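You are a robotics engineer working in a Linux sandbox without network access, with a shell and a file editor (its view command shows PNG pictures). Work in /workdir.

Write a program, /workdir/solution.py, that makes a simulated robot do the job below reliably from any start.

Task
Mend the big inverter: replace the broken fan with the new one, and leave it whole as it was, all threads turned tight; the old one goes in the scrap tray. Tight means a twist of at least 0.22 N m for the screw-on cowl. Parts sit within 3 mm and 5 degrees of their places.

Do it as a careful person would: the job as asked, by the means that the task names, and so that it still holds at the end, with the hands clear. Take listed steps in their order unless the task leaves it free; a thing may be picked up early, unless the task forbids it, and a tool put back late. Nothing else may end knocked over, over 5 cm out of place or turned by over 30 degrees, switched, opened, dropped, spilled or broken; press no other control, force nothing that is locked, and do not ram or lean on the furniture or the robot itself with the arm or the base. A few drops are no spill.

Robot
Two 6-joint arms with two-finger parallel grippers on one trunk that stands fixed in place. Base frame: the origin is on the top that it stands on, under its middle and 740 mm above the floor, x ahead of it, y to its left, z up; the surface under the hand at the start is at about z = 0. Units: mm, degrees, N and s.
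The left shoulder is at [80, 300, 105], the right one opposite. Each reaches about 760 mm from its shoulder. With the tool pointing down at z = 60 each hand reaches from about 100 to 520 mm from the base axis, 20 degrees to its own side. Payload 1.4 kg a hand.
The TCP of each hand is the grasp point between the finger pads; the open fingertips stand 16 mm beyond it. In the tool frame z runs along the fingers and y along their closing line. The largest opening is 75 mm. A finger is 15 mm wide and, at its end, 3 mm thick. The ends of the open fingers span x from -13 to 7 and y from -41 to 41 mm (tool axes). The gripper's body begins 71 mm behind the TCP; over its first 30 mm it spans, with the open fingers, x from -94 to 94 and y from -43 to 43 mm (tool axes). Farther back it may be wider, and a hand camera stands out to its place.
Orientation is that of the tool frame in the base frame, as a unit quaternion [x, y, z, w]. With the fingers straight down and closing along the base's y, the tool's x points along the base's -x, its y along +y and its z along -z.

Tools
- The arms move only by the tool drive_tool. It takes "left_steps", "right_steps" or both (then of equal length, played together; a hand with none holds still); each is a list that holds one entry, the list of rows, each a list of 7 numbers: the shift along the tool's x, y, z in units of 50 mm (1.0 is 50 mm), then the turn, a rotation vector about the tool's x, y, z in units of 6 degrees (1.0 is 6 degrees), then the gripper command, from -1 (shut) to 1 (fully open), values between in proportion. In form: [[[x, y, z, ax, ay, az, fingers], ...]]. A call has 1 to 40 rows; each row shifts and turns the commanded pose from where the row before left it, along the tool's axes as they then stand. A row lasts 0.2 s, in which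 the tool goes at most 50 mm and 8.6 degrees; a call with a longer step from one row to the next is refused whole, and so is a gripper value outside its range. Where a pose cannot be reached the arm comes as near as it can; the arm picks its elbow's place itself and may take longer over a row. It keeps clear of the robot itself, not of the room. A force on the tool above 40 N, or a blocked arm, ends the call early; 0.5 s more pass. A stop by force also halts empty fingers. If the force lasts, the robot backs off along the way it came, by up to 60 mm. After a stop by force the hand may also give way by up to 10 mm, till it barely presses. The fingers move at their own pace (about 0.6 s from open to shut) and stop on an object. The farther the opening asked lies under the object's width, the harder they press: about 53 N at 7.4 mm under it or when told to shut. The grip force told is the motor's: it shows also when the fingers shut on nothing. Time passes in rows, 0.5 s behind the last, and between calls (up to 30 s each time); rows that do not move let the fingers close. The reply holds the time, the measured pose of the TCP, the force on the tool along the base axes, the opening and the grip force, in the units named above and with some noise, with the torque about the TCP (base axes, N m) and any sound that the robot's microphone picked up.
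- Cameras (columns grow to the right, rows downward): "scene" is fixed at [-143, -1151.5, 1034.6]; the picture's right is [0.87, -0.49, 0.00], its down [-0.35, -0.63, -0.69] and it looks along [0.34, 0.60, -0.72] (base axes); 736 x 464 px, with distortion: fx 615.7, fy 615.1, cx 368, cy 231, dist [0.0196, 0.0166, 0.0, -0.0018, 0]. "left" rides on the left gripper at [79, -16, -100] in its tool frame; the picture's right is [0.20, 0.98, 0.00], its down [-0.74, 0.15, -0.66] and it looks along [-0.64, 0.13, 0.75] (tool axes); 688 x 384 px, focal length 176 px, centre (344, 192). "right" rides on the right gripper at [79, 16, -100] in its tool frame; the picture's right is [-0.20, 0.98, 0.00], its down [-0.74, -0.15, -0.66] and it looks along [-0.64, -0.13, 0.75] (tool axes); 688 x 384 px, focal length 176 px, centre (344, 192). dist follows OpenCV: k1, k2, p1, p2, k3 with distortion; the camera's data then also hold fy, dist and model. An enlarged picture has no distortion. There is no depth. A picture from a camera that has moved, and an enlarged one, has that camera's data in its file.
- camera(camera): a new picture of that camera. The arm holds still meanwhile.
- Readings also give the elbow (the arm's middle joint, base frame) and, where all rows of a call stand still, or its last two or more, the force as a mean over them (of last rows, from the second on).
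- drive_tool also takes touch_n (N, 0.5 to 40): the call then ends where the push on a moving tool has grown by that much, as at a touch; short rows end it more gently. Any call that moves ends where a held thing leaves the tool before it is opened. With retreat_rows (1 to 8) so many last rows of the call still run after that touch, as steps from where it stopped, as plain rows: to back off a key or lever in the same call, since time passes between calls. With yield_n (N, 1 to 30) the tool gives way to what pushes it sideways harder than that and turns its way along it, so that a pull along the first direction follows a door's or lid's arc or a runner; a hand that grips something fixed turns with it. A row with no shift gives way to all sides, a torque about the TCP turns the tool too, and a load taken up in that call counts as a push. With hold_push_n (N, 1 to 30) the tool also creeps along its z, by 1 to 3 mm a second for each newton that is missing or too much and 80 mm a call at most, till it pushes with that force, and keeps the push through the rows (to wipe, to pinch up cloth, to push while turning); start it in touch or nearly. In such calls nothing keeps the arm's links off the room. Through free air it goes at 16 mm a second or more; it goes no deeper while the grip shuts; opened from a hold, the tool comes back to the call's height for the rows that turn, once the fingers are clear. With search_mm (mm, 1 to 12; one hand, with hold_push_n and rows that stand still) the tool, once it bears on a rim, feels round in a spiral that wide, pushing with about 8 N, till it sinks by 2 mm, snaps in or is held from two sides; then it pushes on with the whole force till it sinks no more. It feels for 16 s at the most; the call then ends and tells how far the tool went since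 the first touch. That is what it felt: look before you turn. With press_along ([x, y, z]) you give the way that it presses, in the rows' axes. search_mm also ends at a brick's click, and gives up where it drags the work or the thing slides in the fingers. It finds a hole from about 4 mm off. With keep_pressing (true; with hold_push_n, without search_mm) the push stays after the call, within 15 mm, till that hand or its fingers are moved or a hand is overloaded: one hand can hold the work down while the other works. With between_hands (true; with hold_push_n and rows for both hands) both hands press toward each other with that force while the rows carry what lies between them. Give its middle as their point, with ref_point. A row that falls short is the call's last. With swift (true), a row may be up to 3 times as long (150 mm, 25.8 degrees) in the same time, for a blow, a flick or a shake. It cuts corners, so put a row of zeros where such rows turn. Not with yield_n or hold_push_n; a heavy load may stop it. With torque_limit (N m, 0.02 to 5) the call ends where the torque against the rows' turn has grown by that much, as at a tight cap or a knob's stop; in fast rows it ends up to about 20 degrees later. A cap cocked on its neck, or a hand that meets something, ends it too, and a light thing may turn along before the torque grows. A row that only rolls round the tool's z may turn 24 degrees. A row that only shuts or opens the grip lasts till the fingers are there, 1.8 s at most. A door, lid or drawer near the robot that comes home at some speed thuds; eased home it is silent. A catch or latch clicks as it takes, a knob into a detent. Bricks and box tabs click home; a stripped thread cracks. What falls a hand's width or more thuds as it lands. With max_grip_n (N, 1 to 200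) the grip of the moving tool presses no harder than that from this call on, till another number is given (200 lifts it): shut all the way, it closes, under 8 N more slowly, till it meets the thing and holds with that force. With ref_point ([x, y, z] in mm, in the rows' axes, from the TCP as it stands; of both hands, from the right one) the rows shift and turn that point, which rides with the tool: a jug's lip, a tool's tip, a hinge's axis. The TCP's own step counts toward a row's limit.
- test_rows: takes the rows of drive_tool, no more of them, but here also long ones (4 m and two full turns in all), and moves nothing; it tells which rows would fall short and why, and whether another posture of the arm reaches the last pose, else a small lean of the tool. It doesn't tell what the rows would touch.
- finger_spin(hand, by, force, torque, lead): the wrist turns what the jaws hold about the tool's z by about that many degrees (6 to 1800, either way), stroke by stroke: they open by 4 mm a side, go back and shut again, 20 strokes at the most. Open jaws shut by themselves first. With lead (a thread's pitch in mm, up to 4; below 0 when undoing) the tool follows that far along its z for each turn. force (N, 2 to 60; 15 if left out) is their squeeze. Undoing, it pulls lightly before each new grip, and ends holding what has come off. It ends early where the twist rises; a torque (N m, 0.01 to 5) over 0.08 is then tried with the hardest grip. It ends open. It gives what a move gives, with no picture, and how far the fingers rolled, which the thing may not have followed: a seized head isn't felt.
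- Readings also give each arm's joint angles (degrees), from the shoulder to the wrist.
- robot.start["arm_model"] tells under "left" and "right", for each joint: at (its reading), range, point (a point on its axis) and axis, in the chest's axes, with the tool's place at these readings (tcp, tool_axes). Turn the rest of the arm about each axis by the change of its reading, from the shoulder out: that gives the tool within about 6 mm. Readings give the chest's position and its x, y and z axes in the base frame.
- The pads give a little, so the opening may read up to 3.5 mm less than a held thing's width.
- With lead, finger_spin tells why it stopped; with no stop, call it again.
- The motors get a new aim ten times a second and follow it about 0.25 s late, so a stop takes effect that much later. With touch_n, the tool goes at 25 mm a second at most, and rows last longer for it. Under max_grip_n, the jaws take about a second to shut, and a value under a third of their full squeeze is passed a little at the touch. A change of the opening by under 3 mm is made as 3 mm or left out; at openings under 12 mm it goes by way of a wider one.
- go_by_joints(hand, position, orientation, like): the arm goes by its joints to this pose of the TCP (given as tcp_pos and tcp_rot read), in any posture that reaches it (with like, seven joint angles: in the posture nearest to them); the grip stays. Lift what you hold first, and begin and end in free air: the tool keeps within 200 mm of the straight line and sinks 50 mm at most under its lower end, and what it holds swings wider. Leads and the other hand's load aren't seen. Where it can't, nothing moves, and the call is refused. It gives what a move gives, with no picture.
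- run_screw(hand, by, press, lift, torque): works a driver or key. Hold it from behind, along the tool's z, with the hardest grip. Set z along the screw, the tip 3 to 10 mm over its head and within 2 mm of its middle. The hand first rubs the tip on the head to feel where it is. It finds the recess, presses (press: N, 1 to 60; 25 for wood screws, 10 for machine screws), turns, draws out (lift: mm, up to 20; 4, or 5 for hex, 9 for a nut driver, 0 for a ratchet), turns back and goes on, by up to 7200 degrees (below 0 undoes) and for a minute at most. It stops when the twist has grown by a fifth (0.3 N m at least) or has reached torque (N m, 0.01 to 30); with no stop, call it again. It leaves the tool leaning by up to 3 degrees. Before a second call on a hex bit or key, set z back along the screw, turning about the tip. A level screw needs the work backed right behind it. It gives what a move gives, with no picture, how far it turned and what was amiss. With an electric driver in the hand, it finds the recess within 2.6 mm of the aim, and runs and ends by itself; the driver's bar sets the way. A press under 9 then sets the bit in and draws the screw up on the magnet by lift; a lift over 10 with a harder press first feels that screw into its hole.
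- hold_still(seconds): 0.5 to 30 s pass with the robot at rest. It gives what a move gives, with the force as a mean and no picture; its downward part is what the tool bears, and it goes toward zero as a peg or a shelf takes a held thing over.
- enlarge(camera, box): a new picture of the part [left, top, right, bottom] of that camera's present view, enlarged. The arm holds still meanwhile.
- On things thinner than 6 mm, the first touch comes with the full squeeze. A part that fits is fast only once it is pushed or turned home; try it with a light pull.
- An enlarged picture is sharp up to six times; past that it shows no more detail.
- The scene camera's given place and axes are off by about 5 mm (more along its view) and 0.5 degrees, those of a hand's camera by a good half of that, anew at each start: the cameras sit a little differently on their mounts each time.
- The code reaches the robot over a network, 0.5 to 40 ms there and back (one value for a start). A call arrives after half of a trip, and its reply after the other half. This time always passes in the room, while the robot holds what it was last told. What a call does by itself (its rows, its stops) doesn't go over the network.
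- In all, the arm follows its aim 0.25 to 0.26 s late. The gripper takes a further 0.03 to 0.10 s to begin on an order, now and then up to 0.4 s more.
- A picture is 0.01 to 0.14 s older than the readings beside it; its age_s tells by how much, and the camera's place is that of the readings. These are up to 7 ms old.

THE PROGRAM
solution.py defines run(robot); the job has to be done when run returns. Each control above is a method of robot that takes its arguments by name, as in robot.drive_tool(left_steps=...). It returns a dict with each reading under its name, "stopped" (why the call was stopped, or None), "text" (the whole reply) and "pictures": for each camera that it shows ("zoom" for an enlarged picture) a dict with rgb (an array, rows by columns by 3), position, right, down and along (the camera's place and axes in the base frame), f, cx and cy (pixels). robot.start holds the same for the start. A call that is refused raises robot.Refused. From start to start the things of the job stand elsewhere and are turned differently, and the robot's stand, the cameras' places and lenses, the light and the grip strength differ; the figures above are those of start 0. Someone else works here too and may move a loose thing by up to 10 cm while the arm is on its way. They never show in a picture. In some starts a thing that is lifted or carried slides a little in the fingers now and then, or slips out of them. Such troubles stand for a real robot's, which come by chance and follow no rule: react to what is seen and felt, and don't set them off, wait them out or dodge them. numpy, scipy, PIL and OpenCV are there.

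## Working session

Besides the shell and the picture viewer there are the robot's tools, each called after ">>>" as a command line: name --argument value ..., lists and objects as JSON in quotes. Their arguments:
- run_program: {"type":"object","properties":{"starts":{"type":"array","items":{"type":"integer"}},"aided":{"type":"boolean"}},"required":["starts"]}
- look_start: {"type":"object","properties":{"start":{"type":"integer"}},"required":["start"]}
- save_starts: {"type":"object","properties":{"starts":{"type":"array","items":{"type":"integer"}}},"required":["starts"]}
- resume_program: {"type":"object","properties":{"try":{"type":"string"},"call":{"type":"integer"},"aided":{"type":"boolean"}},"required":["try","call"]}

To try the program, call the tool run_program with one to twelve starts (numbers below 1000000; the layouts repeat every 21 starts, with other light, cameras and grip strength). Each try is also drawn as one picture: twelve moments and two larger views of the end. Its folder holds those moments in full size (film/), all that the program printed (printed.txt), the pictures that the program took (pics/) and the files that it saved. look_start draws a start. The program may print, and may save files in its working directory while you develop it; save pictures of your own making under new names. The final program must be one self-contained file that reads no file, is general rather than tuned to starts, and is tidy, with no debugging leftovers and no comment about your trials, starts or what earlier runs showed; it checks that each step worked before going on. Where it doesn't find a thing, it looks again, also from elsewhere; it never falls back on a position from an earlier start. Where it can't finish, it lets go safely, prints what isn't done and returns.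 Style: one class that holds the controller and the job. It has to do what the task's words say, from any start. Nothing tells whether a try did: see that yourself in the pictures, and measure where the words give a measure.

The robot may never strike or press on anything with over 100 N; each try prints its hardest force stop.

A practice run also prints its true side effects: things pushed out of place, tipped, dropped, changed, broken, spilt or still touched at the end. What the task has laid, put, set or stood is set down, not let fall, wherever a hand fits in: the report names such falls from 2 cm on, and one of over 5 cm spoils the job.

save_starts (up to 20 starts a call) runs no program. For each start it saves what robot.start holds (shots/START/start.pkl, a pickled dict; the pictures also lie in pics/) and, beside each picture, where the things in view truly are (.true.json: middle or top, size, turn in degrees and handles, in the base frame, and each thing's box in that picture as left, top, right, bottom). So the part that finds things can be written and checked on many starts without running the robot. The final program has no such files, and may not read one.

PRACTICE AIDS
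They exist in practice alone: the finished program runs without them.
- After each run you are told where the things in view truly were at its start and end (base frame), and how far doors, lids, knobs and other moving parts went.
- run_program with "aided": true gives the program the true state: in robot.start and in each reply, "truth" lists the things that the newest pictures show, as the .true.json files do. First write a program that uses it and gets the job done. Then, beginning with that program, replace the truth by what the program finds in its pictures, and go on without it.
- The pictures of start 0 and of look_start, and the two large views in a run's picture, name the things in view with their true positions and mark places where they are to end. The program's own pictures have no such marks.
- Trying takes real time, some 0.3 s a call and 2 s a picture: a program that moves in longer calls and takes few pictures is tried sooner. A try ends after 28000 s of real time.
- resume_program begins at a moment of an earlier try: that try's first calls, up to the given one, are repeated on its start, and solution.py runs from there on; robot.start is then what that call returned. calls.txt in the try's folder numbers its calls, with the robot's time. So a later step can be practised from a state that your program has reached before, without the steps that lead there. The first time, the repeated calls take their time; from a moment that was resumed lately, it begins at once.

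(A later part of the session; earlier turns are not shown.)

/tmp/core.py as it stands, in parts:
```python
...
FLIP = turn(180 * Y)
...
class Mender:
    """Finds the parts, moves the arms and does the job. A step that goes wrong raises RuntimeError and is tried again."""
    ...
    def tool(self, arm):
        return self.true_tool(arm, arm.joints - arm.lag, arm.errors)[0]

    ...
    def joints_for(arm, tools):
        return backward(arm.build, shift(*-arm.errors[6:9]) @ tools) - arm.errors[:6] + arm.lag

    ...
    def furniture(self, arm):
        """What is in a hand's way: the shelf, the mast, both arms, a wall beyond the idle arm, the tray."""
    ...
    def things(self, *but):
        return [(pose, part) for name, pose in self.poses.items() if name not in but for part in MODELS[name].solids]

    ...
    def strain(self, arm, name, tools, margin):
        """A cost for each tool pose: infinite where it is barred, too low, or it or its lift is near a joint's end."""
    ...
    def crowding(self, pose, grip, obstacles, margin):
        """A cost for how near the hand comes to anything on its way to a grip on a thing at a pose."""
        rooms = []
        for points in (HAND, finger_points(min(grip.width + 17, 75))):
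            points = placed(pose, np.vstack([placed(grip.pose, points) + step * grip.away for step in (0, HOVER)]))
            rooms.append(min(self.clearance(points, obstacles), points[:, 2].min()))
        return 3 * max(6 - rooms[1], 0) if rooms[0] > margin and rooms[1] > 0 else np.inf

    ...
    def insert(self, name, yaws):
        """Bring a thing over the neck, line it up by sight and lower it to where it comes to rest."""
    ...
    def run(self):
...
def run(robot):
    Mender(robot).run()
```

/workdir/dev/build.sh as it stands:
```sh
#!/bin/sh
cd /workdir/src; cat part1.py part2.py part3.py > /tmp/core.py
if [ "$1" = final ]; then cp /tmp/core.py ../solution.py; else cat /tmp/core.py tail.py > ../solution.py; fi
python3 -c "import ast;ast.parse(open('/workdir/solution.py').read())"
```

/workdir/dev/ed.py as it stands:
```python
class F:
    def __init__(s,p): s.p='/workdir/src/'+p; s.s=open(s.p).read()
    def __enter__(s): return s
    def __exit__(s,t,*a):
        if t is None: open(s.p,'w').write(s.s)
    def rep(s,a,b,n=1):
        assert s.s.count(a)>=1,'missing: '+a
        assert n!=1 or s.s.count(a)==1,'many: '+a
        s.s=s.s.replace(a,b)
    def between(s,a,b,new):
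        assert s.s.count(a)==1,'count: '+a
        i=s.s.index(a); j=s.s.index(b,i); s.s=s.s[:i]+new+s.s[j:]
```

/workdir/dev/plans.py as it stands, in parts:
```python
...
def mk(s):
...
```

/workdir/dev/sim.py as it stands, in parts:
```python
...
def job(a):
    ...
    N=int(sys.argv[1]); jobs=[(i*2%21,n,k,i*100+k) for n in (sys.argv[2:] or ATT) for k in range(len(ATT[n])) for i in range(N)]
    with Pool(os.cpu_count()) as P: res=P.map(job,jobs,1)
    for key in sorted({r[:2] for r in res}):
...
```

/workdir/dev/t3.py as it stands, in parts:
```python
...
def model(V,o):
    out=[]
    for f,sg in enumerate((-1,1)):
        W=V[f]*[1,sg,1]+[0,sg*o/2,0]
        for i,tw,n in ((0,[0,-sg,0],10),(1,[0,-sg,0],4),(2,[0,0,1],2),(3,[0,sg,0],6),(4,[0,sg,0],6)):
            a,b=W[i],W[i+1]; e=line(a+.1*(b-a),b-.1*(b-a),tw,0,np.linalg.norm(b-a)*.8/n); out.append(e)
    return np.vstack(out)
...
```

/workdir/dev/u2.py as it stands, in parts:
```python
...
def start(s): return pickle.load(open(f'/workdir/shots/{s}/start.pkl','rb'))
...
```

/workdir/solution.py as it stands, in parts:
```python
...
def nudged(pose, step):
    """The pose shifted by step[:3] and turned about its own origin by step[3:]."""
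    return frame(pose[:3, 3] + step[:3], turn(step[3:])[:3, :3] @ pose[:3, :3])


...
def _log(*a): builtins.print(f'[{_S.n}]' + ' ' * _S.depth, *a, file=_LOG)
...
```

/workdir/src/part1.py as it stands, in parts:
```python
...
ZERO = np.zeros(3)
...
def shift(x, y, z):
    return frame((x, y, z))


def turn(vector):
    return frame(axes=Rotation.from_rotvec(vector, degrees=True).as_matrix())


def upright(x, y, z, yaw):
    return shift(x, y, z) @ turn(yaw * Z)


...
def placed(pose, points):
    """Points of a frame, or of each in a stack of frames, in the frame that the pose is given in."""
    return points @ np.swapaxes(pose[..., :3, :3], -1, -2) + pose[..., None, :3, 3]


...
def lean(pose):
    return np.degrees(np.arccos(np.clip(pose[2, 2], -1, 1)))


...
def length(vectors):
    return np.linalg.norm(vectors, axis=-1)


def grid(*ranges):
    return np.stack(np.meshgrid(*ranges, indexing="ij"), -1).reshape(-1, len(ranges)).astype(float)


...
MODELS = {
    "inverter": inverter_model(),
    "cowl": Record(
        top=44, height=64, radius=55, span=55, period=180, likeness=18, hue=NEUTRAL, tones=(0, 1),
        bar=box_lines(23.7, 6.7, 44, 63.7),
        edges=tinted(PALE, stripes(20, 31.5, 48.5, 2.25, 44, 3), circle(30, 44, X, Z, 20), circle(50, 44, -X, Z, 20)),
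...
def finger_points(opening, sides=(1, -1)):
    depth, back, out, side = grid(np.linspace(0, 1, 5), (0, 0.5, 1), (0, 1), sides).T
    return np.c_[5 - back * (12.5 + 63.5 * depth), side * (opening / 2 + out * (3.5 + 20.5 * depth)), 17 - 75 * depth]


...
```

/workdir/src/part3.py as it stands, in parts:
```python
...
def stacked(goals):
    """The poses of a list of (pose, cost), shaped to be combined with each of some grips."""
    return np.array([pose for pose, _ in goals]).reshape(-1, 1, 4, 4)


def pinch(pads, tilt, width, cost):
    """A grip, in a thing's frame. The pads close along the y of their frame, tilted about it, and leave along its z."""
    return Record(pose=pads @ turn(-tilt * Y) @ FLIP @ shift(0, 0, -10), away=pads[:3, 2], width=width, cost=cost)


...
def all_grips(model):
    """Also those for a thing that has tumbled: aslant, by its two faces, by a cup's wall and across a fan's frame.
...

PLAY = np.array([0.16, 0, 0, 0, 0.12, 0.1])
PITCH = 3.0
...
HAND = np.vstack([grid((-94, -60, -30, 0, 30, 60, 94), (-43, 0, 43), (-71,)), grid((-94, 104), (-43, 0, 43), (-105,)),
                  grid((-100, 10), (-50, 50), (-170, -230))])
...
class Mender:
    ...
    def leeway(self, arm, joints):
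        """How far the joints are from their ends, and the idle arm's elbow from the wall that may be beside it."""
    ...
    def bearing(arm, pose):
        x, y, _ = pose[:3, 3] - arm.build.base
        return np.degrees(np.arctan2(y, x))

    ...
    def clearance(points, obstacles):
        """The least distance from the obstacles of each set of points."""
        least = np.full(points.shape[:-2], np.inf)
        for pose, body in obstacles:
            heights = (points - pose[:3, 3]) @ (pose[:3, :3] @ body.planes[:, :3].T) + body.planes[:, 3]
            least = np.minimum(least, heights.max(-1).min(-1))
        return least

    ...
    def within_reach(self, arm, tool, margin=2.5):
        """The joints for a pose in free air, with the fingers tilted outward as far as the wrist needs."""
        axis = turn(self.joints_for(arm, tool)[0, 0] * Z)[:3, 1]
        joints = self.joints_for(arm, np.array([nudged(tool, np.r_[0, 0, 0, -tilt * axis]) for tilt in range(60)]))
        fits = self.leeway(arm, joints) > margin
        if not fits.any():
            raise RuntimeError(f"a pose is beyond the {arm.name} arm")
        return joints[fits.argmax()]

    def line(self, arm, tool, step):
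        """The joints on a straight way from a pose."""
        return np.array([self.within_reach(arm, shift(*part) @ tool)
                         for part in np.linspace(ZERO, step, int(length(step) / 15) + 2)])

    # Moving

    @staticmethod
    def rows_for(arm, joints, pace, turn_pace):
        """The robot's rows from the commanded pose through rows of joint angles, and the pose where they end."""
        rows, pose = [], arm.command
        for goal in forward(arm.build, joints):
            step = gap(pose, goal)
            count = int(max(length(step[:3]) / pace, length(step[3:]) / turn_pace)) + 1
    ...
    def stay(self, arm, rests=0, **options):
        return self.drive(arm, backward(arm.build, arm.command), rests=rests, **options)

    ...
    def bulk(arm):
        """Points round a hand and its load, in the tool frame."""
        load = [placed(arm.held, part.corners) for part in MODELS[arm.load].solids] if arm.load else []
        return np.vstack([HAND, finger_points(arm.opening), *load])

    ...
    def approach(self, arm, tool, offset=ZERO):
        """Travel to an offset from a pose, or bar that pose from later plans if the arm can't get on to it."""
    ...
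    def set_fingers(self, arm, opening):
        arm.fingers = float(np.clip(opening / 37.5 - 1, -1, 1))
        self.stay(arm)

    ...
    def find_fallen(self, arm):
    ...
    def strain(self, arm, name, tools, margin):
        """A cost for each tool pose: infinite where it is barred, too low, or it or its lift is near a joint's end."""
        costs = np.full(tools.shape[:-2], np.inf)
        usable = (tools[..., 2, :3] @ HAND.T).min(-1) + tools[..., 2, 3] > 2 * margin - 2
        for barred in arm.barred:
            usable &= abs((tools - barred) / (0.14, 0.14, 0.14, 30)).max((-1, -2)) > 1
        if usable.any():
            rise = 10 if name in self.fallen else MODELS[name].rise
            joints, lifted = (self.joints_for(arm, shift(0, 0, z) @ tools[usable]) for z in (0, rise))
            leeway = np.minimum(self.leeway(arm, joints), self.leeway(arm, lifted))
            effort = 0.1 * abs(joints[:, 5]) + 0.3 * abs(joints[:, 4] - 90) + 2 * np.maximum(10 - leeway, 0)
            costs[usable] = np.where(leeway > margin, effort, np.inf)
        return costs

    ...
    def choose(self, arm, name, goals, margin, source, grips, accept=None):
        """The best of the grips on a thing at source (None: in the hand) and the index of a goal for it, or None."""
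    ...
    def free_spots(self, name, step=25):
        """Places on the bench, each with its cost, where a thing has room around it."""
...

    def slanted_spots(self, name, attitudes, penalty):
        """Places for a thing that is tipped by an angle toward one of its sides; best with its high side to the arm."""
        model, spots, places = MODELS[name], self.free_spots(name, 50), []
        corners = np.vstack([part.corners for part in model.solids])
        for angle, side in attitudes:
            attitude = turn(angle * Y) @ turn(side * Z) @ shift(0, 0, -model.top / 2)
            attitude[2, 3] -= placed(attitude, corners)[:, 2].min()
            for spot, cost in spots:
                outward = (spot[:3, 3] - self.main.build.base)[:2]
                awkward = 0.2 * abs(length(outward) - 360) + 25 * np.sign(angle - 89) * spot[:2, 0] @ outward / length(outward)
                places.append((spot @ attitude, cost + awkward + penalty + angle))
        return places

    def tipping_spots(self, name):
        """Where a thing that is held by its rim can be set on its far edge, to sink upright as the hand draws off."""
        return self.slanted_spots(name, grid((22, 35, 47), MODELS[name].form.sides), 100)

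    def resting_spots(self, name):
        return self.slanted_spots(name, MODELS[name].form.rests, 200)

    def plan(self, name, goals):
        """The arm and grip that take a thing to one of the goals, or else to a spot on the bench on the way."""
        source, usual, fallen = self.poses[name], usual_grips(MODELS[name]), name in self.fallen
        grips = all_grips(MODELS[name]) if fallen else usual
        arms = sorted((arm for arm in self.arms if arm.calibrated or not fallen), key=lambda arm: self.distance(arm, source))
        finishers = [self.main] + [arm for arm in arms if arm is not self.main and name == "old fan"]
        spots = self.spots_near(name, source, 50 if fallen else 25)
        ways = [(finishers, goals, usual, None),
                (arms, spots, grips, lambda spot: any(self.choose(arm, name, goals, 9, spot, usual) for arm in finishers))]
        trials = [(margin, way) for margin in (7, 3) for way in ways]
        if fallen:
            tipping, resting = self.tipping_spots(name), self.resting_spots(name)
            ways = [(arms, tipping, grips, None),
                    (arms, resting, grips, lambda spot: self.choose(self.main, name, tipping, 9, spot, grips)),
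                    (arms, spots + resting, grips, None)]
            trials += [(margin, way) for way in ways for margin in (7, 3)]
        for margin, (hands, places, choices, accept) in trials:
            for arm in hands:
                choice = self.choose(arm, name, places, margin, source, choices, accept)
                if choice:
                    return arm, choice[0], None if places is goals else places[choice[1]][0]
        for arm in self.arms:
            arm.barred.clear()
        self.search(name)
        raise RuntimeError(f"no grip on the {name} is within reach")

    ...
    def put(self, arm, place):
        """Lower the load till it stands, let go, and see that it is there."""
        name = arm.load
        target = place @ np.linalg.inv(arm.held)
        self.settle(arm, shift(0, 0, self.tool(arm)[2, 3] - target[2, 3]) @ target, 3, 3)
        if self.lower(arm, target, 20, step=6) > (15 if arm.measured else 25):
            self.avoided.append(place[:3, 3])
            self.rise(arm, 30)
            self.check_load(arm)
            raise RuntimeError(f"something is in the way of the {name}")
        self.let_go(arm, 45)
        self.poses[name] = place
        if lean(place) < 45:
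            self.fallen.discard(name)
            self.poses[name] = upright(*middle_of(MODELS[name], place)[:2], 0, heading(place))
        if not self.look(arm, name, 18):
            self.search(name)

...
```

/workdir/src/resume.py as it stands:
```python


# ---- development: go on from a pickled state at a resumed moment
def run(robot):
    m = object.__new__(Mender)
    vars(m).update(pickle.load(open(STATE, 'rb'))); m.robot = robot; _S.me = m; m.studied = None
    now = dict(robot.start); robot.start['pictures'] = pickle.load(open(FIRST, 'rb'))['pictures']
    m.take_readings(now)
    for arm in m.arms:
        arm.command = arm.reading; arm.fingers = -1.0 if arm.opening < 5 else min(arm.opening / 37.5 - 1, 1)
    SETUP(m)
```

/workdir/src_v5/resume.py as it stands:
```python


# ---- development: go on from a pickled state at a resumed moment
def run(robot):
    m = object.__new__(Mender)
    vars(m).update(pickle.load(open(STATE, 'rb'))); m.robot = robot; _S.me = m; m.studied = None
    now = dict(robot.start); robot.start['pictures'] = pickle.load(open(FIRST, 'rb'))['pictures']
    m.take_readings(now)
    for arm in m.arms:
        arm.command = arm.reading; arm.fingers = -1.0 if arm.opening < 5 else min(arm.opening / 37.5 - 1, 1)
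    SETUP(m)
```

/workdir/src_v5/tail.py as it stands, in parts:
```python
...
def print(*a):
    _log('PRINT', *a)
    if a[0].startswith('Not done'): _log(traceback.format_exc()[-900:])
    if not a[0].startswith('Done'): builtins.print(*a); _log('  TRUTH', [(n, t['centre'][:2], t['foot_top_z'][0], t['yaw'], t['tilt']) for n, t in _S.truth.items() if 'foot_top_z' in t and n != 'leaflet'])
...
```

```bash
cd /workdir; pkill -f dev/sim.py; cat > /tmp/t2.py <<'E'
import sys; sys.path.insert(0,'/workdir/dev')
from sim import *
import cProfile,pstats
cProfile.run("print(job((2,'cowl',0,100))); print(job((4,'cowl',1,201)))",'/tmp/p'); pstats.Stats('/tmp/p').sort_stats('cumtime').print_stats(16)
E
timeout 500 python3 /tmp/t2.py | cut -c1-150 | grep -v '^$'
```

```text
('cowl', 0, 0, '2/100 r482 @359,79 !no grip on the !no grip on the !no grip on the', 1.6539363861083984, 0)
('cowl', 1, 1, 'w44>47 w44>22', 2.6989548206329346, 0)
Sat Dec 26 06:00:38 2026    /tmp/p
         4089939 function calls (4089911 primitive calls) in 4.402 seconds
   Ordered by: cumulative time
   List reduced from 368 to 16 due to restriction <16>
   ncalls  tottime  percall  cumtime  percall filename:lineno(function)
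        1    0.000    0.000    4.402    4.402 {built-in method builtins.exec}
        1    0.000    0.000    4.402    4.402 <string>:1(<module>)
        2    0.011    0.006    4.401    2.201 /workdir/dev/sim.py:22(job)
        4    0.005    0.001    4.342    1.086 /tmp/core.py:1424(set_aside)
        5    0.007    0.001    3.159    0.632 /tmp/core.py:1337(fetch)
        5    0.001    0.000    2.843    0.569 /tmp/core.py:1278(plan)
       14    0.660    0.047    1.907    0.136 /tmp/core.py:1258(slanted_spots)
        7    0.000    0.000    1.791    0.256 /tmp/core.py:1271(tipping_spots)
       42    0.072    0.002    1.381    0.033 /tmp/core.py:1219(choose)
        2    0.001    0.000    1.178    0.589 /tmp/core.py:1402(set_down)
   242191    0.138    0.000    1.104    0.000 /tmp/core.py:67(length)
     1659    0.387    0.000    0.827    0.000 /tmp/core.py:714(clearance)
      794    0.014    0.000    0.795    0.001 /tmp/core.py:1211(crowding)
   346422    0.774    0.000    0.774    0.000 {method 'reduce' of 'numpy.ufunc' objects}
        4    0.000    0.000    0.514    0.129 /workdir/dev/sim.py:20(approach)
```

```bash
cd /workdir; python3 - <<'E'
import sys; sys.path.insert(0,'/workdir/dev')
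from ed import F
with F('part3.py') as f:
    f.rep("grid((22, 35, 47),","grid((22, 35, 46),"); f.rep("if lean(place) < 45:","if lean(place) < 50:")
E
dev/build.sh; sed -i 's/with Pool(os.cpu_count()) as P: res=P.map(job,jobs,1)/res=[]\n    with Pool(2) as P:\n        for r in P.imap_unordered(job,jobs):\n            res.append(r)\n            if r[4]>25: print(r,flush=True)/' dev/sim.py; time timeout 400 python3 dev/sim.py 8 cowl
```

```text
cowl (155, 90) 7 / 8 max 6s refused 1 {'w44>35': 2, 'w4>180 w44>46': 2, 'w44>46': 1, 'w44>22': 1, 'w4>180 w4>180 w44>46': 1} ['2/100 r482 @359,79 !no grip on the !no grip on the !no grip ']
cowl (180, 0) 8 / 8 max 8s refused 4 {'w4>180 w44>46': 3, 'w44>35': 2, 'w4>180 w44 !a pose is beyo w44>46': 1, 'w44>46': 1, 'w4>180 w44>35': 1} []
cowl (90, None) 8 / 8 max 1s refused 0 {'w44>22': 3, 'w44>35': 2, 'w48>0': 1, 'w44>46': 1, 'w14>0': 1} []
real	0m31.649s
user	0m58.657s
sys	0m3.017s
```

```bash
cd /workdir; time timeout 280 python3 dev/sim.py 8 filter; time timeout 280 python3 dev/sim.py 6 'new fan'
```

```text
('filter', 0, 1, 'w4>180 w19 !a pose is beyo w17>0', 94.22808647155762, 0)
new fan (90, 0) 6 / 6 max 1s refused 0 {'w25 !a pose is beyo': 2, 'w60>35': 1, 'w60>22': 1, 'w25>35': 1, 'w12>0': 1} []
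new fan (90, 90) 6 / 6 max 1s refused 0 {'w25>22': 2, 'w36>0': 2, 'w25>35': 2} []
new fan (146, 90) 5 / 6 max 6s refused 6 {'w60>90 w60>0': 2, 'w60>90 w60>46': 2, 'w60>146 w25>35': 1} ['4/202 r122 @157,-226 !no grip on the !no grip on the !no gri']
new fan (127, 0) 5 / 6 max 2s refused 0 {'w60>46': 2, 'w25>35': 2, 'w60>90 w25 !a pose is beyo': 1} ['10/503 r247 @93,-55 !no grip on the !no grip on the !no grip']
new fan (-1, None) 6 / 6 max 1s refused 0 {'w25>35': 2, 'w12>0': 2, 'w60>22': 1, 'w25 !a pose is beyo': 1} []
real	4m40.017s
user	0m0.375s
sys	0m0.055s

real	0m20.544s
user	0m39.092s
sys	0m0.342s
```

```bash
cd /workdir; cat > /tmp/e.py <<'E'
import sys; sys.path.insert(0,'/workdir/dev')
from ed import F
with F('part3.py') as f:
    f.between('        fits = self.leeway(arm, joints) > margin\n','    # Moving','''        for least in (margin, 0.3):
            fits = self.leeway(arm, joints) > least
            if fits.any():
                return joints[fits.argmax()]
        raise RuntimeError(f"a pose is beyond the {arm.name} arm")

    def line(self, arm, tool, step):
        """The joints on a straight way from a pose, as far as the arm can follow it."""
        way = [self.within_reach(arm, tool)]
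        for part in np.linspace(ZERO, step, int(length(step) / 15) + 2)[1:]:
            try:
                way.append(self.within_reach(arm, shift(*part) @ tool))
            except RuntimeError:
                return np.array(way + way[-1:])
        return np.array(way)

''')
    f.rep('''PLAY = np.array(''','''def tipped(model, angle, side):
    """The pose of a thing that touches the bench, tipped by an angle toward one of its sides."""
    pose = turn(angle * Y) @ turn(side * Z) @ shift(0, 0, -model.top / 2)
    return shift(0, 0, -min(placed(pose, part.corners)[:, 2].min() for part in model.solids)) @ pose


def hand_height(tools):
    return (tools[..., 2, :3] @ HAND.T).min(-1) + tools[..., 2, 3]


def righting_grips(model):
    """The grips with which a thing can be set on an edge, from where it sinks upright."""
    poses = np.array([tipped(model, angle, side) for angle, side in grid(TIPS, model.form.sides)])
    return [grip for grip in all_grips(model)
            if ((hand_height(poses @ grip.pose) > 16) & ((poses @ grip.pose)[:, 2, 2] < -0.25)).any()]


TIPS = (22, 35, 46)
PLAY = np.array(''')
    f.rep("usable = (tools[..., 2, :3] @ HAND.T).min(-1) + tools[..., 2, 3] > 2 * margin - 2","usable = hand_height(tools) > 2 * margin - 2")
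    f.between('    def slanted_spots(','    def tipping_spots(','''    def slanted_spots(self, name, attitudes, penalty):
        """Places for a thing that is tipped by an angle toward one of its sides; best with its high side to the arm."""
        spots = self.free_spots(name, 50)
        poses, costs, places = stacked(spots)[:, 0], np.array([cost for _, cost in spots]), []
        outward = (poses[:, :3, 3] - self.main.build.base)[:, :2]
        facing = (poses[:, :2, 0] * outward).sum(1) / length(outward)
        for angle, side in attitudes:
            awkward = 0.2 * abs(length(outward) - 360) + 25 * np.sign(angle - 89) * facing
            places += zip(poses @ tipped(MODELS[name], angle, side), costs + awkward + penalty + angle)
        return places

''')
    f.rep("grid((22, 35, 46), MODELS[name].form.sides)","grid(TIPS, MODELS[name].form.sides)")
    f.rep('''            tipping, resting = self.tipping_spots(name), self.resting_spots(name)
            ways = [(arms, tipping, grips, None),
                    (arms, resting, grips, lambda spot: self.choose(self.main, name, tipping, 9, spot, grips)),
''','''            resting, righting = self.resting_spots(name), righting_grips(MODELS[name])
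            ways = [(arms, self.tipping_spots(name), righting, None),
                    (arms, resting, grips, lambda spot: self.choose(self.main, name, [(spot, 0)], 9, spot, righting)),
''')
E
python3 /tmp/e.py && dev/build.sh && time timeout 560 python3 dev/sim.py 12
```

```text
('filter', 0, 0, '0/0 r422 @442,-122 w4>180 w4>180 w4>180 w4>180 w4>180 w4>180 !the filter cou w4>180 w4>180 w4>180 w4>180 w4>180 w4>180 !the filter cou w4>180 w4>180 w4>180 w4>180 w4>180 w4>180 !the filter cou', 34.922975063323975, 0)
('filter', 0, 0, '6/300 r382 @367,-528 w4>180 w4>180 w4>180 w4>180 w4>180 w4>180 !the filter cou w4>180 w4>180 w4>180 w4>180 w4>180 w4>180 !the filter cou w4>180 w4>180 w4>180 w4>180 w4>180 w4>180 !the filter cou', 42.69205164909363, 0)
('filter', 0, 0, '10/500 r347 @216,10 w4>180 w4>180 w4>180 w4>180 w4>180 w4>180 !the filter cou w4>180 w4>180 w4>180 w4>180 w4>180 w4>180 !the filter cou w4>180 w4>180 w4>180 w4>180 w4>180 w4>180 !the filter cou', 32.021238565444946, 0)
('filter', 0, 0, '12/600 r232 @81,-69 w4>180 w4>180 w4>180 w4>180 w4>180 w4>180 !the filter cou w4>180 w4>180 w4>180 w4>180 w4>180 w4>180 !the filter cou w4>180 w4>180 w4>180 w4>180 w4>180 w4>180 !the filter cou', 38.049601793289185, 0)
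('filter', 0, 0, '20/1000 r151 @198,-239 w4>180 w4>180 w4>180 w4>180 w4>180 w4>180 !the filter cou w4>180 w4>180 w4>180 w4>180 w4>180 w4>180 !the filter cou w4>180 w4>180 w4>180 w4>180 w4>180 w4>180 !the filter cou', 33.503291606903076, 1)
('filter', 0, 0, '1/1100 r231 @162,-93 w4>180 w4>180 w4>180 w4>180 w4>180 w4>180 !the filter cou w4>180 w4>180 w4>180 w4>180 w4>180 w4>180 !the filter cou w4>180 w4>180 w4>180 w4>180 w4>180 w4>180 !the filter cou', 32.58830952644348, 0)
('filter', 1, 0, '0/1 r404 @451,-404 w4>180 w4>180 w4>180 w4>180 w4>180 w4>180 !the filter cou w4>180 w4>180 w4>180 w4>180 w4>180 w4>180 !the filter cou w4>180 w4>180 w4>180 w4>180 w4>180 w4>180 !the filter cou', 36.69977283477783, 0)
('filter', 1, 0, '2/101 r186 @102,-119 w4>180 w4>180 w4>180 w4>180 w4>180 w4>180 !the filter cou w4>180 w4>180 w4>180 w4>180 w4>180 w4>180 !the filter cou w4>180 w4>180 w4>180 w4>180 w4>180 w4>180 !the filter cou', 37.90854477882385, 1)
('filter', 1, 0, '10/501 r359 @211,26 w4>180 w4>180 w4>180 w4>180 w4>180 w4>180 !the filter cou w4>180 w4>180 w4>180 w4>180 w4>180 w4>180 !the filter cou w4>180 w4>180 w4>180 w4>180 w4>180 w4>180 !the filter cou', 33.78704118728638, 0)
('filter', 1, 0, '6/301 r273 @132,-563 w4>180 w4>180 w4>180 w4>180 w4>180 w4>180 !the filter cou w4>180 w4>180 w4>180 w4>180 w4>180 w4>180 !the filter cou w4>180 w4>180 w4>180 w4>180 w4>180 w4>180 !the filter cou', 45.08151388168335, 0)
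cowl (155, 90) 11 / 12 max 2s refused 1 {'w44>35': 4, 'w4>180 w44>46': 3, 'w44>46': 2, 'w44>22': 1, 'w4>180 w4>180 w44>46': 1} ['2/100 r482 @359,79 !no grip on the !no grip on the !no grip ']
cowl (180, 0) 12 / 12 max 2s refused 1 {'w4>180 w44>46': 4, 'w44>35': 4, 'w44>46': 3, 'w4>180 w44>35': 1} []
cowl (90, None) 12 / 12 max 1s refused 0 {'w44>22': 4, 'w14>0': 3, 'w48>0': 2, 'w44>35': 2, 'w44>46': 1} []
filter (180, 0) 6 / 12 max 43s refused 2 {'w19>46': 3, 'w4>180 w19>46': 2, 'w4>180 w4>180 w4>180 w4>180 w19>46': 1} ['0/0 r422 @442,-122 w4>180 w4>180 w4>180 w4>180 w4>180 w4>180', '6/300 r382 @367,-528 w4>180 w4>180 w4>180 w4>180 w4>180 w4>1', '10/500 r347 @216,10 w4>180 w4>180 w4>180 w4>180 w4>180 w4>18', '12/600 r232 @81,-69 w4>180 w4>180 w4>180 w4>180 w4>180 w4>18']
filter (157, None) 8 / 12 max 45s refused 1 {'w19>46': 3, 'w4>180 w19>46': 2, 'w19>35': 1, 'w4>180 w19>35': 1, 'w19>22': 1} ['0/1 r404 @451,-404 w4>180 w4>180 w4>180 w4>180 w4>180 w4>180', '2/101 r186 @102,-119 w4>180 w4>180 w4>180 w4>180 w4>180 w4>1', '10/501 r359 @211,26 w4>180 w4>180 w4>180 w4>180 w4>180 w4>18', '6/301 r273 @132,-563 w4>180 w4>180 w4>180 w4>180 w4>180 w4>1']
new fan (90, 0) 12 / 12 max 1s refused 0 {'w25>22': 4, 'w25>35': 4, 'w60>35': 2, 'w60>22': 1, 'w12>0': 1} []
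new fan (90, 90) 12 / 12 max 1s refused 0 {'w25>22': 3, 'w36>0': 2, 'w25>35': 2, 'w60>46': 2, 'w60>35': 2, 'w60>0': 1} []
new fan (146, 90) 12 / 12 max 1s refused 0 {'w60>90 w60>0': 2, 'w60>90 w60>46': 2, 'w60>90 w36>0': 2, 'w60>146 w25>35': 1, 'w60>127 w25>35': 1, 'w60>90 w25>22': 1} []
new fan (127, 0) 10 / 12 max 1s refused 0 {'w60>46': 3, 'w25>35': 3, 'w60>90 w25>22': 1, 'w25>46': 1, 'w60>90 w12>0': 1, 'w60>90 w60>0': 1} ['10/503 r247 @93,-55 !no grip on the !no grip on the !no grip', '1/1103 r366 @278,-5 !no grip on the !no grip on the !no grip']
new fan (-1, None) 12 / 12 max 1s refused 0 {'w12>0': 4, 'w25>35': 2, 'w25>22': 2, 'w36>0': 2, 'w60>22': 1, 'w25>46': 1} []
real	3m56.487s
user	7m47.539s
sys	0m1.382s
```

```bash
cd /workdir; cat > /tmp/t2.py <<'E'
import sys; sys.path.insert(0,'/workdir/dev')
from sim import *
np.set_printoptions(precision=0,suppress=True,linewidth=180)
m=mk(0); a=m.main
for name in('cowl','filter'):
  mod=MODELS[name]; m.fallen={name}
  G=[g for g in righting_grips(mod) if g.width==mod.top]
  print(name,len(G))
  for r in range(240,560,40):
    p=upright(a.build.base[0]+r,a.build.base[1],0,0)@tipped(mod,180,0); best=[]
    for g in G:
        t=p@g.pose; j=m.joints_for(a,t); fp=placed(t,finger_points(g.width+17))[:,2].min()
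        if hand_height(t)>0: best.append((m.leeway(a,j)[0],hand_height(t),fp,j[0],t[2,3]))
    best.sort(key=lambda b:-min(b[0],b[1]/2+1)); b=best[0]; print(r,f'lee {b[0]:.0f} hand {b[1]:.0f} finger {b[2]:.1f} z {b[4]:.0f}',b[3],sum(x[0]>7 and x[1]>12 and x[2]>0 for x in best))
E
python3 /tmp/t2.py
```

```text
cowl 144
240 lee 19 hand 30 finger 5.7 z 44 [-48.  25. 124.  69.  28. -41.] 10
280 lee 23 hand 30 finger 5.7 z 44 [-42.  27. 119.  62.  25. -30.] 10
320 lee 21 hand 30 finger 5.7 z 44 [-38.  30. 113.  55.  23. -19.] 12
360 lee 20 hand 30 finger 5.7 z 44 [-34.  33. 107.  49.  22. -10.] 12
400 lee 20 hand 30 finger 5.7 z 44 [-30.  37.  99.  45.  22.  -1.] 18
440 lee 20 hand 30 finger 5.7 z 44 [-28.  42.  90.  42.  22.   6.] 22
480 lee 20 hand 30 finger 5.7 z 44 [-25.  48.  80.  41.  22.  12.] 22
520 lee 21 hand 30 finger 5.7 z 44 [-23.  55.  66.  42.  23.  17.] 22
filter 144
240 lee 25 hand 14 finger 0.7 z 27 [-47.  27. 125.  63.  28. -39.] 4
280 lee 23 hand 14 finger 0.7 z 27 [-41.  29. 120.  57.  25. -28.] 4
320 lee 21 hand 14 finger 0.7 z 27 [-37.  31. 115.  50.  23. -17.] 4
360 lee 20 hand 14 finger 0.7 z 27 [-33.  35. 108.  44.  22.  -7.] 4
400 lee 20 hand 14 finger 0.7 z 27 [-30.  39. 101.  39.  22.   1.] 6
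440 lee 20 hand 14 finger 0.7 z 27 [-27.  44.  92.  37.  22.   8.] 8
480 lee 21 hand 14 finger 0.7 z 27 [-25.  49.  81.  36.  23.  14.] 8
520 lee 21 hand 14 finger 0.7 z 27 [-23.  57.  68.  38.  23.  19.] 8
```

```bash
cd /workdir; cat > /tmp/t2.py <<'E'
import sys; sys.path.insert(0,'/workdir/dev')
from sim import *
np.set_printoptions(precision=0,suppress=True,linewidth=180)
m=mk(0); a=m.main; a.calibrated=True; name='filter'; mod=MODELS[name]; m.fallen={name}
m.poses[name]=upright(300,-500,0,0)
rest=sorted(m.resting_spots(name),key=lambda s:s[1])[0][0]; m.poses[name]=rest; print(rest[:3,3],{k:v[:2,3] for k,v in m.poses.items()})
G=righting_grips(mod); obst=m.furniture(a)+m.things(name); T=m.tipping_spots(name); P=stacked(T)[:,0]
for g in G:
    if np.isfinite(m.strain(a,name,(rest@g.pose)[None],3)[0]):
        c=m.crowding(rest,g,obst,3); s=m.strain(a,name,P@g.pose,3); ok=np.flatnonzero(np.isfinite(s))
        if np.isfinite(c): print(g.width,g.cost,m.joints_for(a,rest@g.pose)[0],c,len(ok),sum(np.isfinite(m.crowding(P[i],g,obst,3)) for i in ok[::3]))
for ang in (22,35,46,55):
    g=[g for g in G if g.cost==36][1]; best=max((tipped(mod,ang,s) for s in mod.form.sides),key=lambda p:hand_height(p@g.pose)); t=best@g.pose
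    print(ang,hand_height(t),placed(t,finger_points(36))[:,2].min(),t[2,2])
E
python3 /tmp/t2.py
```

```text
[ 380. -503.   34.] {'inverter': array([ 267., -353.]), 'new fan': array([253., -46.]), 'tray': array([ 198., -585.]), 'filter': array([ 380., -503.])}
22 -10.551659340910973 -2.5516593409110016 -2.5545963055902996e-16
35 30.297966788484263 28.347973146799255 -0.2249510543438652
46 57.79471402012435 41.64311676876984 -0.40673664307580043
55 78.755774153156 48.8589562826602 -0.5446390350150273
```

```bash
cd /workdir; cat > /tmp/e.py <<'E'
import sys; sys.path.insert(0,'/workdir/dev')
from ed import F
with F('part3.py') as f:
    f.between('    for side, yaw, tilt in grid(form.sides, (90, 270), (-25, 0, 25)):','    if not form.hollow:','''    scoop = shift(-3, 0, model.height - 9) @ turn(25 * Y) @ shift(0, 0, -model.top / 2 - 8.5)
    for side, yaw, tilt in grid(form.sides, (90, 270), (-25, 0, 25)):
        rim, across = turn(side * Z) @ shift(form.half - 2, 0, 0), turn(90 * Y) @ turn(yaw * Z)
        grips.append(pinch(rim @ shift(-2, 0, model.top / 2) @ across, tilt, model.top, 25))
        if form.hollow:
            grips.append(pinch(rim @ scoop @ across, tilt, model.top, 35))
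            grips.append(pinch(rim @ shift(0, 0, 4) @ FLIP @ turn(yaw * Z), tilt, 4, 25 + 0.4 * abs(tilt)))
''')
E
python3 /tmp/e.py && dev/build.sh && sed -i 's/print(r,flush=True)/print(str(r)[:90],flush=True)/' dev/sim.py && time timeout 560 python3 dev/sim.py 16 cowl filter; cat src/inject.py
```

```text
cowl (155, 90) 15 / 16 max 2s refused 1 {'w44>35': 8, 'w4>180 w44>46': 4, 'w44>22': 1, 'w4>180 w4>180 w44>46': 1, 'w44>46': 1} ['3/1200 r155 @134,-437 w4>180 w44 !a pose is beyo !a pose is ']
cowl (180, 0) 16 / 16 max 6s refused 12 {'w44>46': 8, 'w4>180 w44>46': 3, 'w4>180 w44>35': 3, 'w44>35': 2} []
cowl (90, None) 16 / 16 max 1s refused 0 {'w44>22': 7, 'w14>0': 3, 'w48>0': 2, 'w44>46': 2, 'w44>35': 2} []
filter (180, 0) 16 / 16 max 2s refused 1 {'w4>180 w19>46': 6, 'w19>46': 5, 'w4>180 w19>35': 3, 'w4>180 w4>180 w19>46': 1, 'w4>180 w4>180 w4>180 w19>46': 1} []
filter (157, None) 15 / 16 max 2s refused 1 {'w19>46': 8, 'w4>180 w19>46': 5, 'w4>180 w19>35': 1, 'w19>22': 1} ['16/801 r175 @226,243 w4>180 w19 !a pose is beyo !a pose is b']


# ---- development: drop parts on purpose to exercise the recovery
_carry = Mender.carry
def _k(m, arm, goals, height):
    name = arm.load
    if not hasattr(_S, 'rng'):
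        _S.rng = np.random.default_rng(int(abs(np.sum(m.robot.start['pictures']['scene']['position'])) * 100))
        _S.todo = {n: _S.rng.choice(['edge', 'tilted'], p=[0.65, 0.35]) for n in _S.rng.choice(['cowl', 'filter', 'old fan', 'new fan'], 4, replace=False)}
    kind, rng = _S.todo.pop(name, None), _S.rng
    for _ in range(30 * (kind is not None)):
        if kind == 'edge':
            off = upright(0, 0, 0, rng.uniform(0, 360)) @ shift(rng.uniform(0, 1) ** 1.5 * 100, 0, 0); now = m.tool(arm)
            p = m.poses['inverter'][:3, 3] + off[:3, 3] + Z * (rng.uniform(108, 120) + 16 * (name == 'cowl')); tool = frame(p, (now @ arm.held)[:3, :3]) @ np.linalg.inv(arm.held)
            tool = upright(*p[:2], 0, wrapped(m.bearing(arm, tool) - heading(tool @ FLIP) + rng.uniform(-40, 40))) @ shift(*-p[:2], 0) @ tool
            if not m.approach(arm, tool): continue
        else:
            spots = sorted(m.free_spots(name), key=lambda s: s[1]); s = spots[rng.integers(len(spots) // 3)][0]
            if not 260 < m.distance(arm, s) < 420: continue
            over = upright(*s[:2, 3], 130, m.bearing(arm, s))
            tool = over @ turn(-rng.uniform(75, 112) * Y) @ turn(rng.uniform(-60, 60) * Z) @ FLIP
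            if m.leeway(arm, m.joints_for(arm, tool))[0] < 3 or m.clearance(placed(tool, HAND), m.things(name) + m.furniture(arm)) < 15 or placed(tool, HAND)[:, 2].min() < 15 or not m.approach(arm, tool): continue
        _log('INJECT', name, kind); builtins.print('inject', name, kind); arm.load = None; m.set_fingers(arm, 75); m.stay(arm, 5); arm.load = name
        m.find_fallen(arm)
    return _carry(m, arm, goals, height)
Mender.carry = _k
Mender.fit_cowl = Mender.fit_filter = lambda m: None
real	0m44.713s
user	1m26.249s
sys	0m0.520s
```

```bash
cd /workdir; cat > /tmp/t2.py <<'E'
import sys; sys.path.insert(0,'/workdir/dev')
from sim import *
import traceback
np.set_printoptions(precision=0,suppress=True,linewidth=180)
o=Mender.set_aside
def sa(m,n):
    try: o(m,n)
    except RuntimeError: print([f.name for f in traceback.extract_tb(sys.exc_info()[2])], m.main.joints, m.tool(m.main)[:3,3]); raise
Mender.set_aside=sa
print(job((3,'cowl',0,1200))); print(job((16,'filter',1,801)))
E
python3 /tmp/t2.py
```

```text
['sa', 'set_aside', 'set_down', 'put', 'put', 'lower', 'glide', 'within_reach'] [ 68.  19. 166. -85.  97. -89.] [260.  21.  63.]
['sa', 'set_aside', 'set_down', 'put', 'put', 'lower', 'glide', 'within_reach'] [ 68.  19. 166. -85.  97. -89.] [260.  21.  63.]
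['sa', 'set_aside', 'set_down', 'put', 'put', 'lower', 'glide', 'within_reach'] [ 68.  19. 166. -85.  97. -89.] [260.  21.  63.]
('cowl', 0, 0, '3/1200 r155 @134,-437 w4>180 w44 !a pose is beyo !a pose is beyo !a pose is beyo', 1.3066332340240479, 0)
['sa', 'set_aside', 'set_down', 'put', 'put', 'lower', 'glide', 'within_reach'] [-42.  28. 161. -86.  52. -98.] [399.  87.  43.]
['sa', 'set_aside', 'set_down', 'put', 'put', 'lower', 'glide', 'within_reach'] [-42.  28. 161. -86.  52. -98.] [399.  87.  43.]
['sa', 'set_aside', 'set_down', 'put', 'put', 'lower', 'glide', 'within_reach'] [-42.  28. 161. -86.  52. -98.] [399.  87.  43.]
('filter', 1, 0, '16/801 r175 @226,243 w4>180 w19 !a pose is beyo !a pose is beyo !a pose is beyo', 1.3870761394500732, 0)
```

```bash
cd /workdir; cat > /tmp/e.py <<'E'
import sys; sys.path.insert(0,'/workdir/dev')
from ed import F
with F('part3.py') as f:
    f.between('        """The joints for a pose in free air, with','        for least in','''        """The joints for a pose in free air, with the fingers tilted out or in as far as the wrist needs."""
        axis = turn(self.joints_for(arm, tool)[0, 0] * Z)[:3, 1]
        tools = [nudged(tool, np.r_[ZERO, -tilt * axis]) for tilt in sorted(range(-15, 60), key=abs)]
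        joints = self.joints_for(arm, np.array(tools))
''')
E
python3 /tmp/e.py && dev/build.sh && python3 /tmp/t2.py
cat > src/inject2.py <<'E'


# ---- development: lay cups upside down on purpose (dropped from a flipped hand is not possible, so roll them off the inverter's edge)
_carry = Mender.carry
def _k(m, arm, goals, height):
    name = arm.load
    if not hasattr(_S, 'rng'):
        _S.rng = np.random.default_rng(int(abs(np.sum(m.robot.start['pictures']['scene']['position'])) * 100)); _S.todo = {'cowl', 'filter'}
    rng = _S.rng
    for _ in range(200 * (name in _S.todo)):
        spots = sorted(m.free_spots(name), key=lambda s: s[1]); s = spots[rng.integers(len(spots) // 2)][0]
        over = upright(*s[:2, 3], rng.uniform(95, 130), m.bearing(arm, s))
        tool = over @ turn(rng.uniform(-90, 90) * Z) @ turn(-rng.uniform(100, 135) * Y) @ turn(rng.choice([-90, 90, 0]) * Z) @ FLIP
        if lean(tool @ arm.held) < 112 or m.leeway(arm, m.joints_for(arm, tool))[0] < 3 or m.clearance(placed(tool, m.bulk(arm)), m.things(name) + m.furniture(arm)) < 15 or placed(tool, m.bulk(arm))[:, 2].min() < 15: 
            tool = over @ shift(0, 0, 80) @ turn(rng.uniform(-90, 90) * Z) @ turn(-rng.uniform(100, 135) * Y) @ turn(rng.choice([-90, 90, 0]) * Z) @ FLIP
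            if lean(tool @ arm.held) < 112 or m.leeway(arm, m.joints_for(arm, tool))[0] < 3 or m.clearance(placed(tool, m.bulk(arm)), m.things(name) + m.furniture(arm)) < 15 or placed(tool, m.bulk(arm))[:, 2].min() < 15: continue
        if not m.approach(arm, tool): continue
        _S.todo.discard(name); _log('INJECT', name); builtins.print('inject', name); arm.load = None; m.set_fingers(arm, 75); m.stay(arm, 5); arm.load = name
        m.find_fallen(arm)
    return _carry(m, arm, goals, height)
Mender.carry = _k
Mender.fit_cowl = Mender.fit_filter = Mender.scrap_old_fan = Mender.fit_new_fan = lambda m: None
E
cat src/inject2.py >> solution.py
```

```text
('cowl', 0, 1, 'w4>180 w44>35', 1.1684544086456299, 0)
('filter', 1, 1, 'w4>180 w19>35', 1.0980305671691895, 0)
```

>>> run_program --starts '[98,101,93,77,80,95]' --aided true

```text
start 98: the program ran to its end; ended at 263 s after 204 calls; force stops 0; side effects: none; picture: runs/040_start98/film.png
truly, at the start (base frame, mm): big inverter middle [358.0, -151.0, 49.0], turned -91.0 degrees; new fan middle [298.0, 196.0, 21.0], turned 77.0 degrees; screw-on cowl middle [358.0, -196.0, 118.0], turned -91.0 degrees; mend scrap top [365.0, -539.0, 4.0], turned -119.0 degrees; scrap tray middle [365.0, -539.0, 15.0], turned -119.0 degrees; leaflet middle [657.0, -87.0, 203.0], turned -93.0 degrees
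truly, at the end (base frame, mm): big inverter middle [358.0, -151.0, 49.0], turned -91.0 degrees; dust filter middle [259.0, -394.0, 17.0], turned -150.0 degrees; new fan middle [298.0, 196.0, 21.0], turned 77.0 degrees; screw-on cowl middle [154.0, -124.0, 32.0], turned -30.0 degrees; broken fan middle [358.0, -196.0, 76.0], turned -91.0 degrees; mend scrap top [365.0, -539.0, 4.0], turned -119.0 degrees; scrap tray middle [365.0, -539.0, 15.0], turned -119.0 degrees

start 101: the program ran to its end; ended at 267 s after 220 calls; force stops 0; side effects: none; picture: runs/040_start101/film.png
truly, at the start (base frame, mm): big inverter middle [362.0, -145.0, 49.0], turned -111.0 degrees; new fan middle [376.0, 176.0, 21.0], turned 48.0 degrees; screw-on cowl middle [346.0, -187.0, 118.0], turned -111.0 degrees; mend scrap top [333.0, -451.0, 4.0], turned -124.0 degrees; scrap tray middle [333.0, -451.0, 15.0], turned -124.0 degrees; leaflet middle [654.0, -52.0, 203.0], turned -93.0 degrees
truly, at the end (base frame, mm): big inverter middle [362.0, -145.0, 49.0], turned -111.0 degrees; dust filter middle [205.0, -340.0, 17.0], turned -179.0 degrees; new fan middle [376.0, 176.0, 21.0], turned 48.0 degrees; screw-on cowl middle [178.0, -88.0, 32.0], turned -29.0 degrees; broken fan middle [346.0, -187.0, 76.0], turned -111.0 degrees; mend scrap top [333.0, -451.0, 4.0], turned -124.0 degrees; scrap tray middle [333.0, -451.0, 15.0], turned -124.0 degrees

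start 93: the program ran to its end; ended at 354 s after 245 calls; force stops 0; side effects: none; picture: runs/040_start93/film.png
truly, at the start (base frame, mm): big inverter middle [344.0, -149.0, 49.0], turned -96.0 degrees; new fan middle [99.0, 9.0, 21.0], turned 87.0 degrees; screw-on cowl middle [339.0, -194.0, 118.0], turned -88.0 degrees; mend scrap top [297.0, -566.0, 4.0], turned -53.0 degrees; scrap tray middle [297.0, -566.0, 15.0], turned -53.0 degrees; leaflet middle [645.0, -235.0, 203.0], turned -93.0 degrees
truly, at the end (base frame, mm): big inverter middle [344.0, -149.0, 49.0], turned -96.0 degrees; dust filter middle [153.0, -147.0, 17.0], turned -89.0 degrees; new fan middle [99.0, 9.0, 21.0], turned 87.0 degrees; screw-on cowl middle [406.0, -418.0, 32.0], turned -29.0 degrees; broken fan middle [339.0, -194.0, 76.0], turned -96.0 degrees; mend scrap top [297.0, -566.0, 4.0], turned -53.0 degrees; scrap tray middle [297.0, -566.0, 15.0], turned -53.0 degrees; leaflet middle [645.0, -235.0, 203.0], turned -93.0 degrees
Setback: the cowl slipped out of the hand.

start 77: the program ran to its end; ended at 260 s after 198 calls; force stops 0; side effects: none; picture: runs/040_start77/film.png
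truly, at the start (base frame, mm): big inverter middle [358.0, -151.0, 49.0], turned -91.0 degrees; new fan middle [298.0, 196.0, 21.0], turned 77.0 degrees; screw-on cowl middle [358.0, -196.0, 118.0], turned -91.0 degrees; mend scrap top [365.0, -539.0, 4.0], turned -119.0 degrees; scrap tray middle [365.0, -539.0, 15.0], turned -119.0 degrees; leaflet middle [657.0, -87.0, 203.0], turned -93.0 degrees
truly, at the end (base frame, mm): big inverter middle [358.0, -151.0, 49.0], turned -91.0 degrees; dust filter middle [256.0, -395.0, 17.0], turned -150.0 degrees; new fan middle [298.0, 196.0, 21.0], turned 77.0 degrees; screw-on cowl middle [152.0, -122.0, 32.0], turned -29.0 degrees; broken fan middle [358.0, -196.0, 76.0], turned -91.0 degrees; mend scrap top [365.0, -539.0, 4.0], turned -119.0 degrees; scrap tray middle [365.0, -539.0, 15.0], turned -119.0 degrees

start 80: the program ran to its end; ended at 264 s after 195 calls; force stops 0; side effects: none; picture: runs/040_start80/film.png
truly, at the start (base frame, mm): big inverter middle [362.0, -145.0, 49.0], turned -111.0 degrees; new fan middle [376.0, 176.0, 21.0], turned 48.0 degrees; screw-on cowl middle [346.0, -187.0, 118.0], turned -111.0 degrees; mend scrap top [333.0, -451.0, 4.0], turned -124.0 degrees; scrap tray middle [333.0, -451.0, 15.0], turned -124.0 degrees; leaflet middle [654.0, -52.0, 203.0], turned -93.0 degrees
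truly, at the end (base frame, mm): big inverter middle [362.0, -145.0, 49.0], turned -111.0 degrees; dust filter middle [206.0, -335.0, 17.0], turned -180.0 degrees; new fan middle [376.0, 176.0, 21.0], turned 48.0 degrees; screw-on cowl middle [178.0, -85.0, 32.0], turned -30.0 degrees; broken fan middle [346.0, -187.0, 76.0], turned -111.0 degrees; mend scrap top [333.0, -451.0, 4.0], turned -124.0 degrees; scrap tray middle [333.0, -451.0, 15.0], turned -124.0 degrees

start 95: the program ran to its end; ended at 260 s after 201 calls; force stops 0; side effects: none; picture: runs/040_start95/film.png
truly, at the start (base frame, mm): big inverter middle [402.0, 321.0, 49.0], turned -89.0 degrees; new fan middle [190.0, 200.0, 21.0], turned 48.0 degrees; screw-on cowl middle [403.0, 276.0, 118.0], turned -89.0 degrees; mend scrap top [414.0, -150.0, 4.0], turned -72.0 degrees; scrap tray middle [414.0, -150.0, 15.0], turned -72.0 degrees
truly, at the end (base frame, mm): big inverter middle [402.0, 321.0, 49.0], turned -89.0 degrees; dust filter middle [230.0, 373.0, 17.0], turned -60.0 degrees; new fan middle [190.0, 200.0, 21.0], turned 48.0 degrees; screw-on cowl middle [381.0, 76.0, 32.0], turned -119.0 degrees; broken fan middle [403.0, 276.0, 76.0], turned -89.0 degrees; mend scrap top [414.0, -150.0, 4.0], turned -72.0 degrees; scrap tray middle [414.0, -150.0, 15.0], turned -72.0 degrees; leaflet middle [650.0, 179.0, 203.0], turned -89.0 degrees
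```

>>> save_starts --starts '[98,101,94]'

```text
shots/98: start.pkl, pics/000_scene.true.json, pics/000_right.true.json, pics/000_left.true.json
shots/101: start.pkl, pics/000_scene.true.json, pics/000_right.true.json, pics/000_left.true.json
shots/94: start.pkl, pics/000_scene.true.json, pics/000_right.true.json, pics/000_left.true.json
```

```bash
cd /workdir
cat > dev/rs.sh <<'E'
#!/bin/sh
# rs.sh RUNDIR STATE_CALL 'python body of SETUP(m)' : builds a resume solution
cd /workdir; dev/build.sh; cat src/resume.py >> solution.py
s=${1#*start}; k=$(ls runs/$1 | sed -n 's/^state\([0-9]*\).pkl/\1/p' | sort -n | awk -v n=$2 '$1<=n' | tail -1)
printf "STATE, FIRST = '/workdir/runs/$1/state$k.pkl', '/workdir/shots/$s/start.pkl'\ndef SETUP(m):\n    %s\n" "$3" >> solution.py
E
chmod +x dev/rs.sh; dev/rs.sh 037_start101 225 "m.fallen={'cowl'}; m.poses['cowl']=frame([172,42,0]); m.search('cowl'); m.attempt(m.remove_cowl); m.withdraw()"; tail -4 solution.py
```

```text
    SETUP(m)
STATE, FIRST = '/workdir/runs/037_start101/state69.pkl', '/workdir/shots/101/start.pkl'
def SETUP(m):
    m.fallen={'cowl'}; m.poses['cowl']=frame([172,42,0]); m.search('cowl'); m.attempt(m.remove_cowl); m.withdraw()
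```

>>> resume_program --try "037_start101" --call 225 --aided true

```text
start 101: the program ran to its end; ended at 755 s after 197 calls; force stops 0; side effects: none; picture: runs/042_start101/film.png
truly, at the start (base frame, mm): big inverter middle [362.0, -145.0, 49.0], turned -111.0 degrees; new fan middle [376.0, 176.0, 21.0], turned 48.0 degrees; screw-on cowl middle [346.0, -187.0, 118.0], turned -111.0 degrees; mend scrap top [333.0, -451.0, 4.0], turned -124.0 degrees; scrap tray middle [333.0, -451.0, 15.0], turned -124.0 degrees; leaflet middle [654.0, -52.0, 203.0], turned -93.0 degrees
truly, at the end (base frame, mm): big inverter middle [362.0, -145.0, 49.0], turned -111.0 degrees; dust filter middle [346.0, -187.0, 102.0], turned -111.0 degrees; new fan middle [376.0, 176.0, 21.0], turned 48.0 degrees; screw-on cowl middle [181.0, 36.0, 32.0], turned -46.0 degrees; mend scrap top [333.0, -451.0, 4.0], turned -124.0 degrees; scrap tray middle [333.0, -451.0, 15.0], turned -124.0 degrees
Setback: the fingers missed the cowl.
Setback: the fingers missed the cowl.
```

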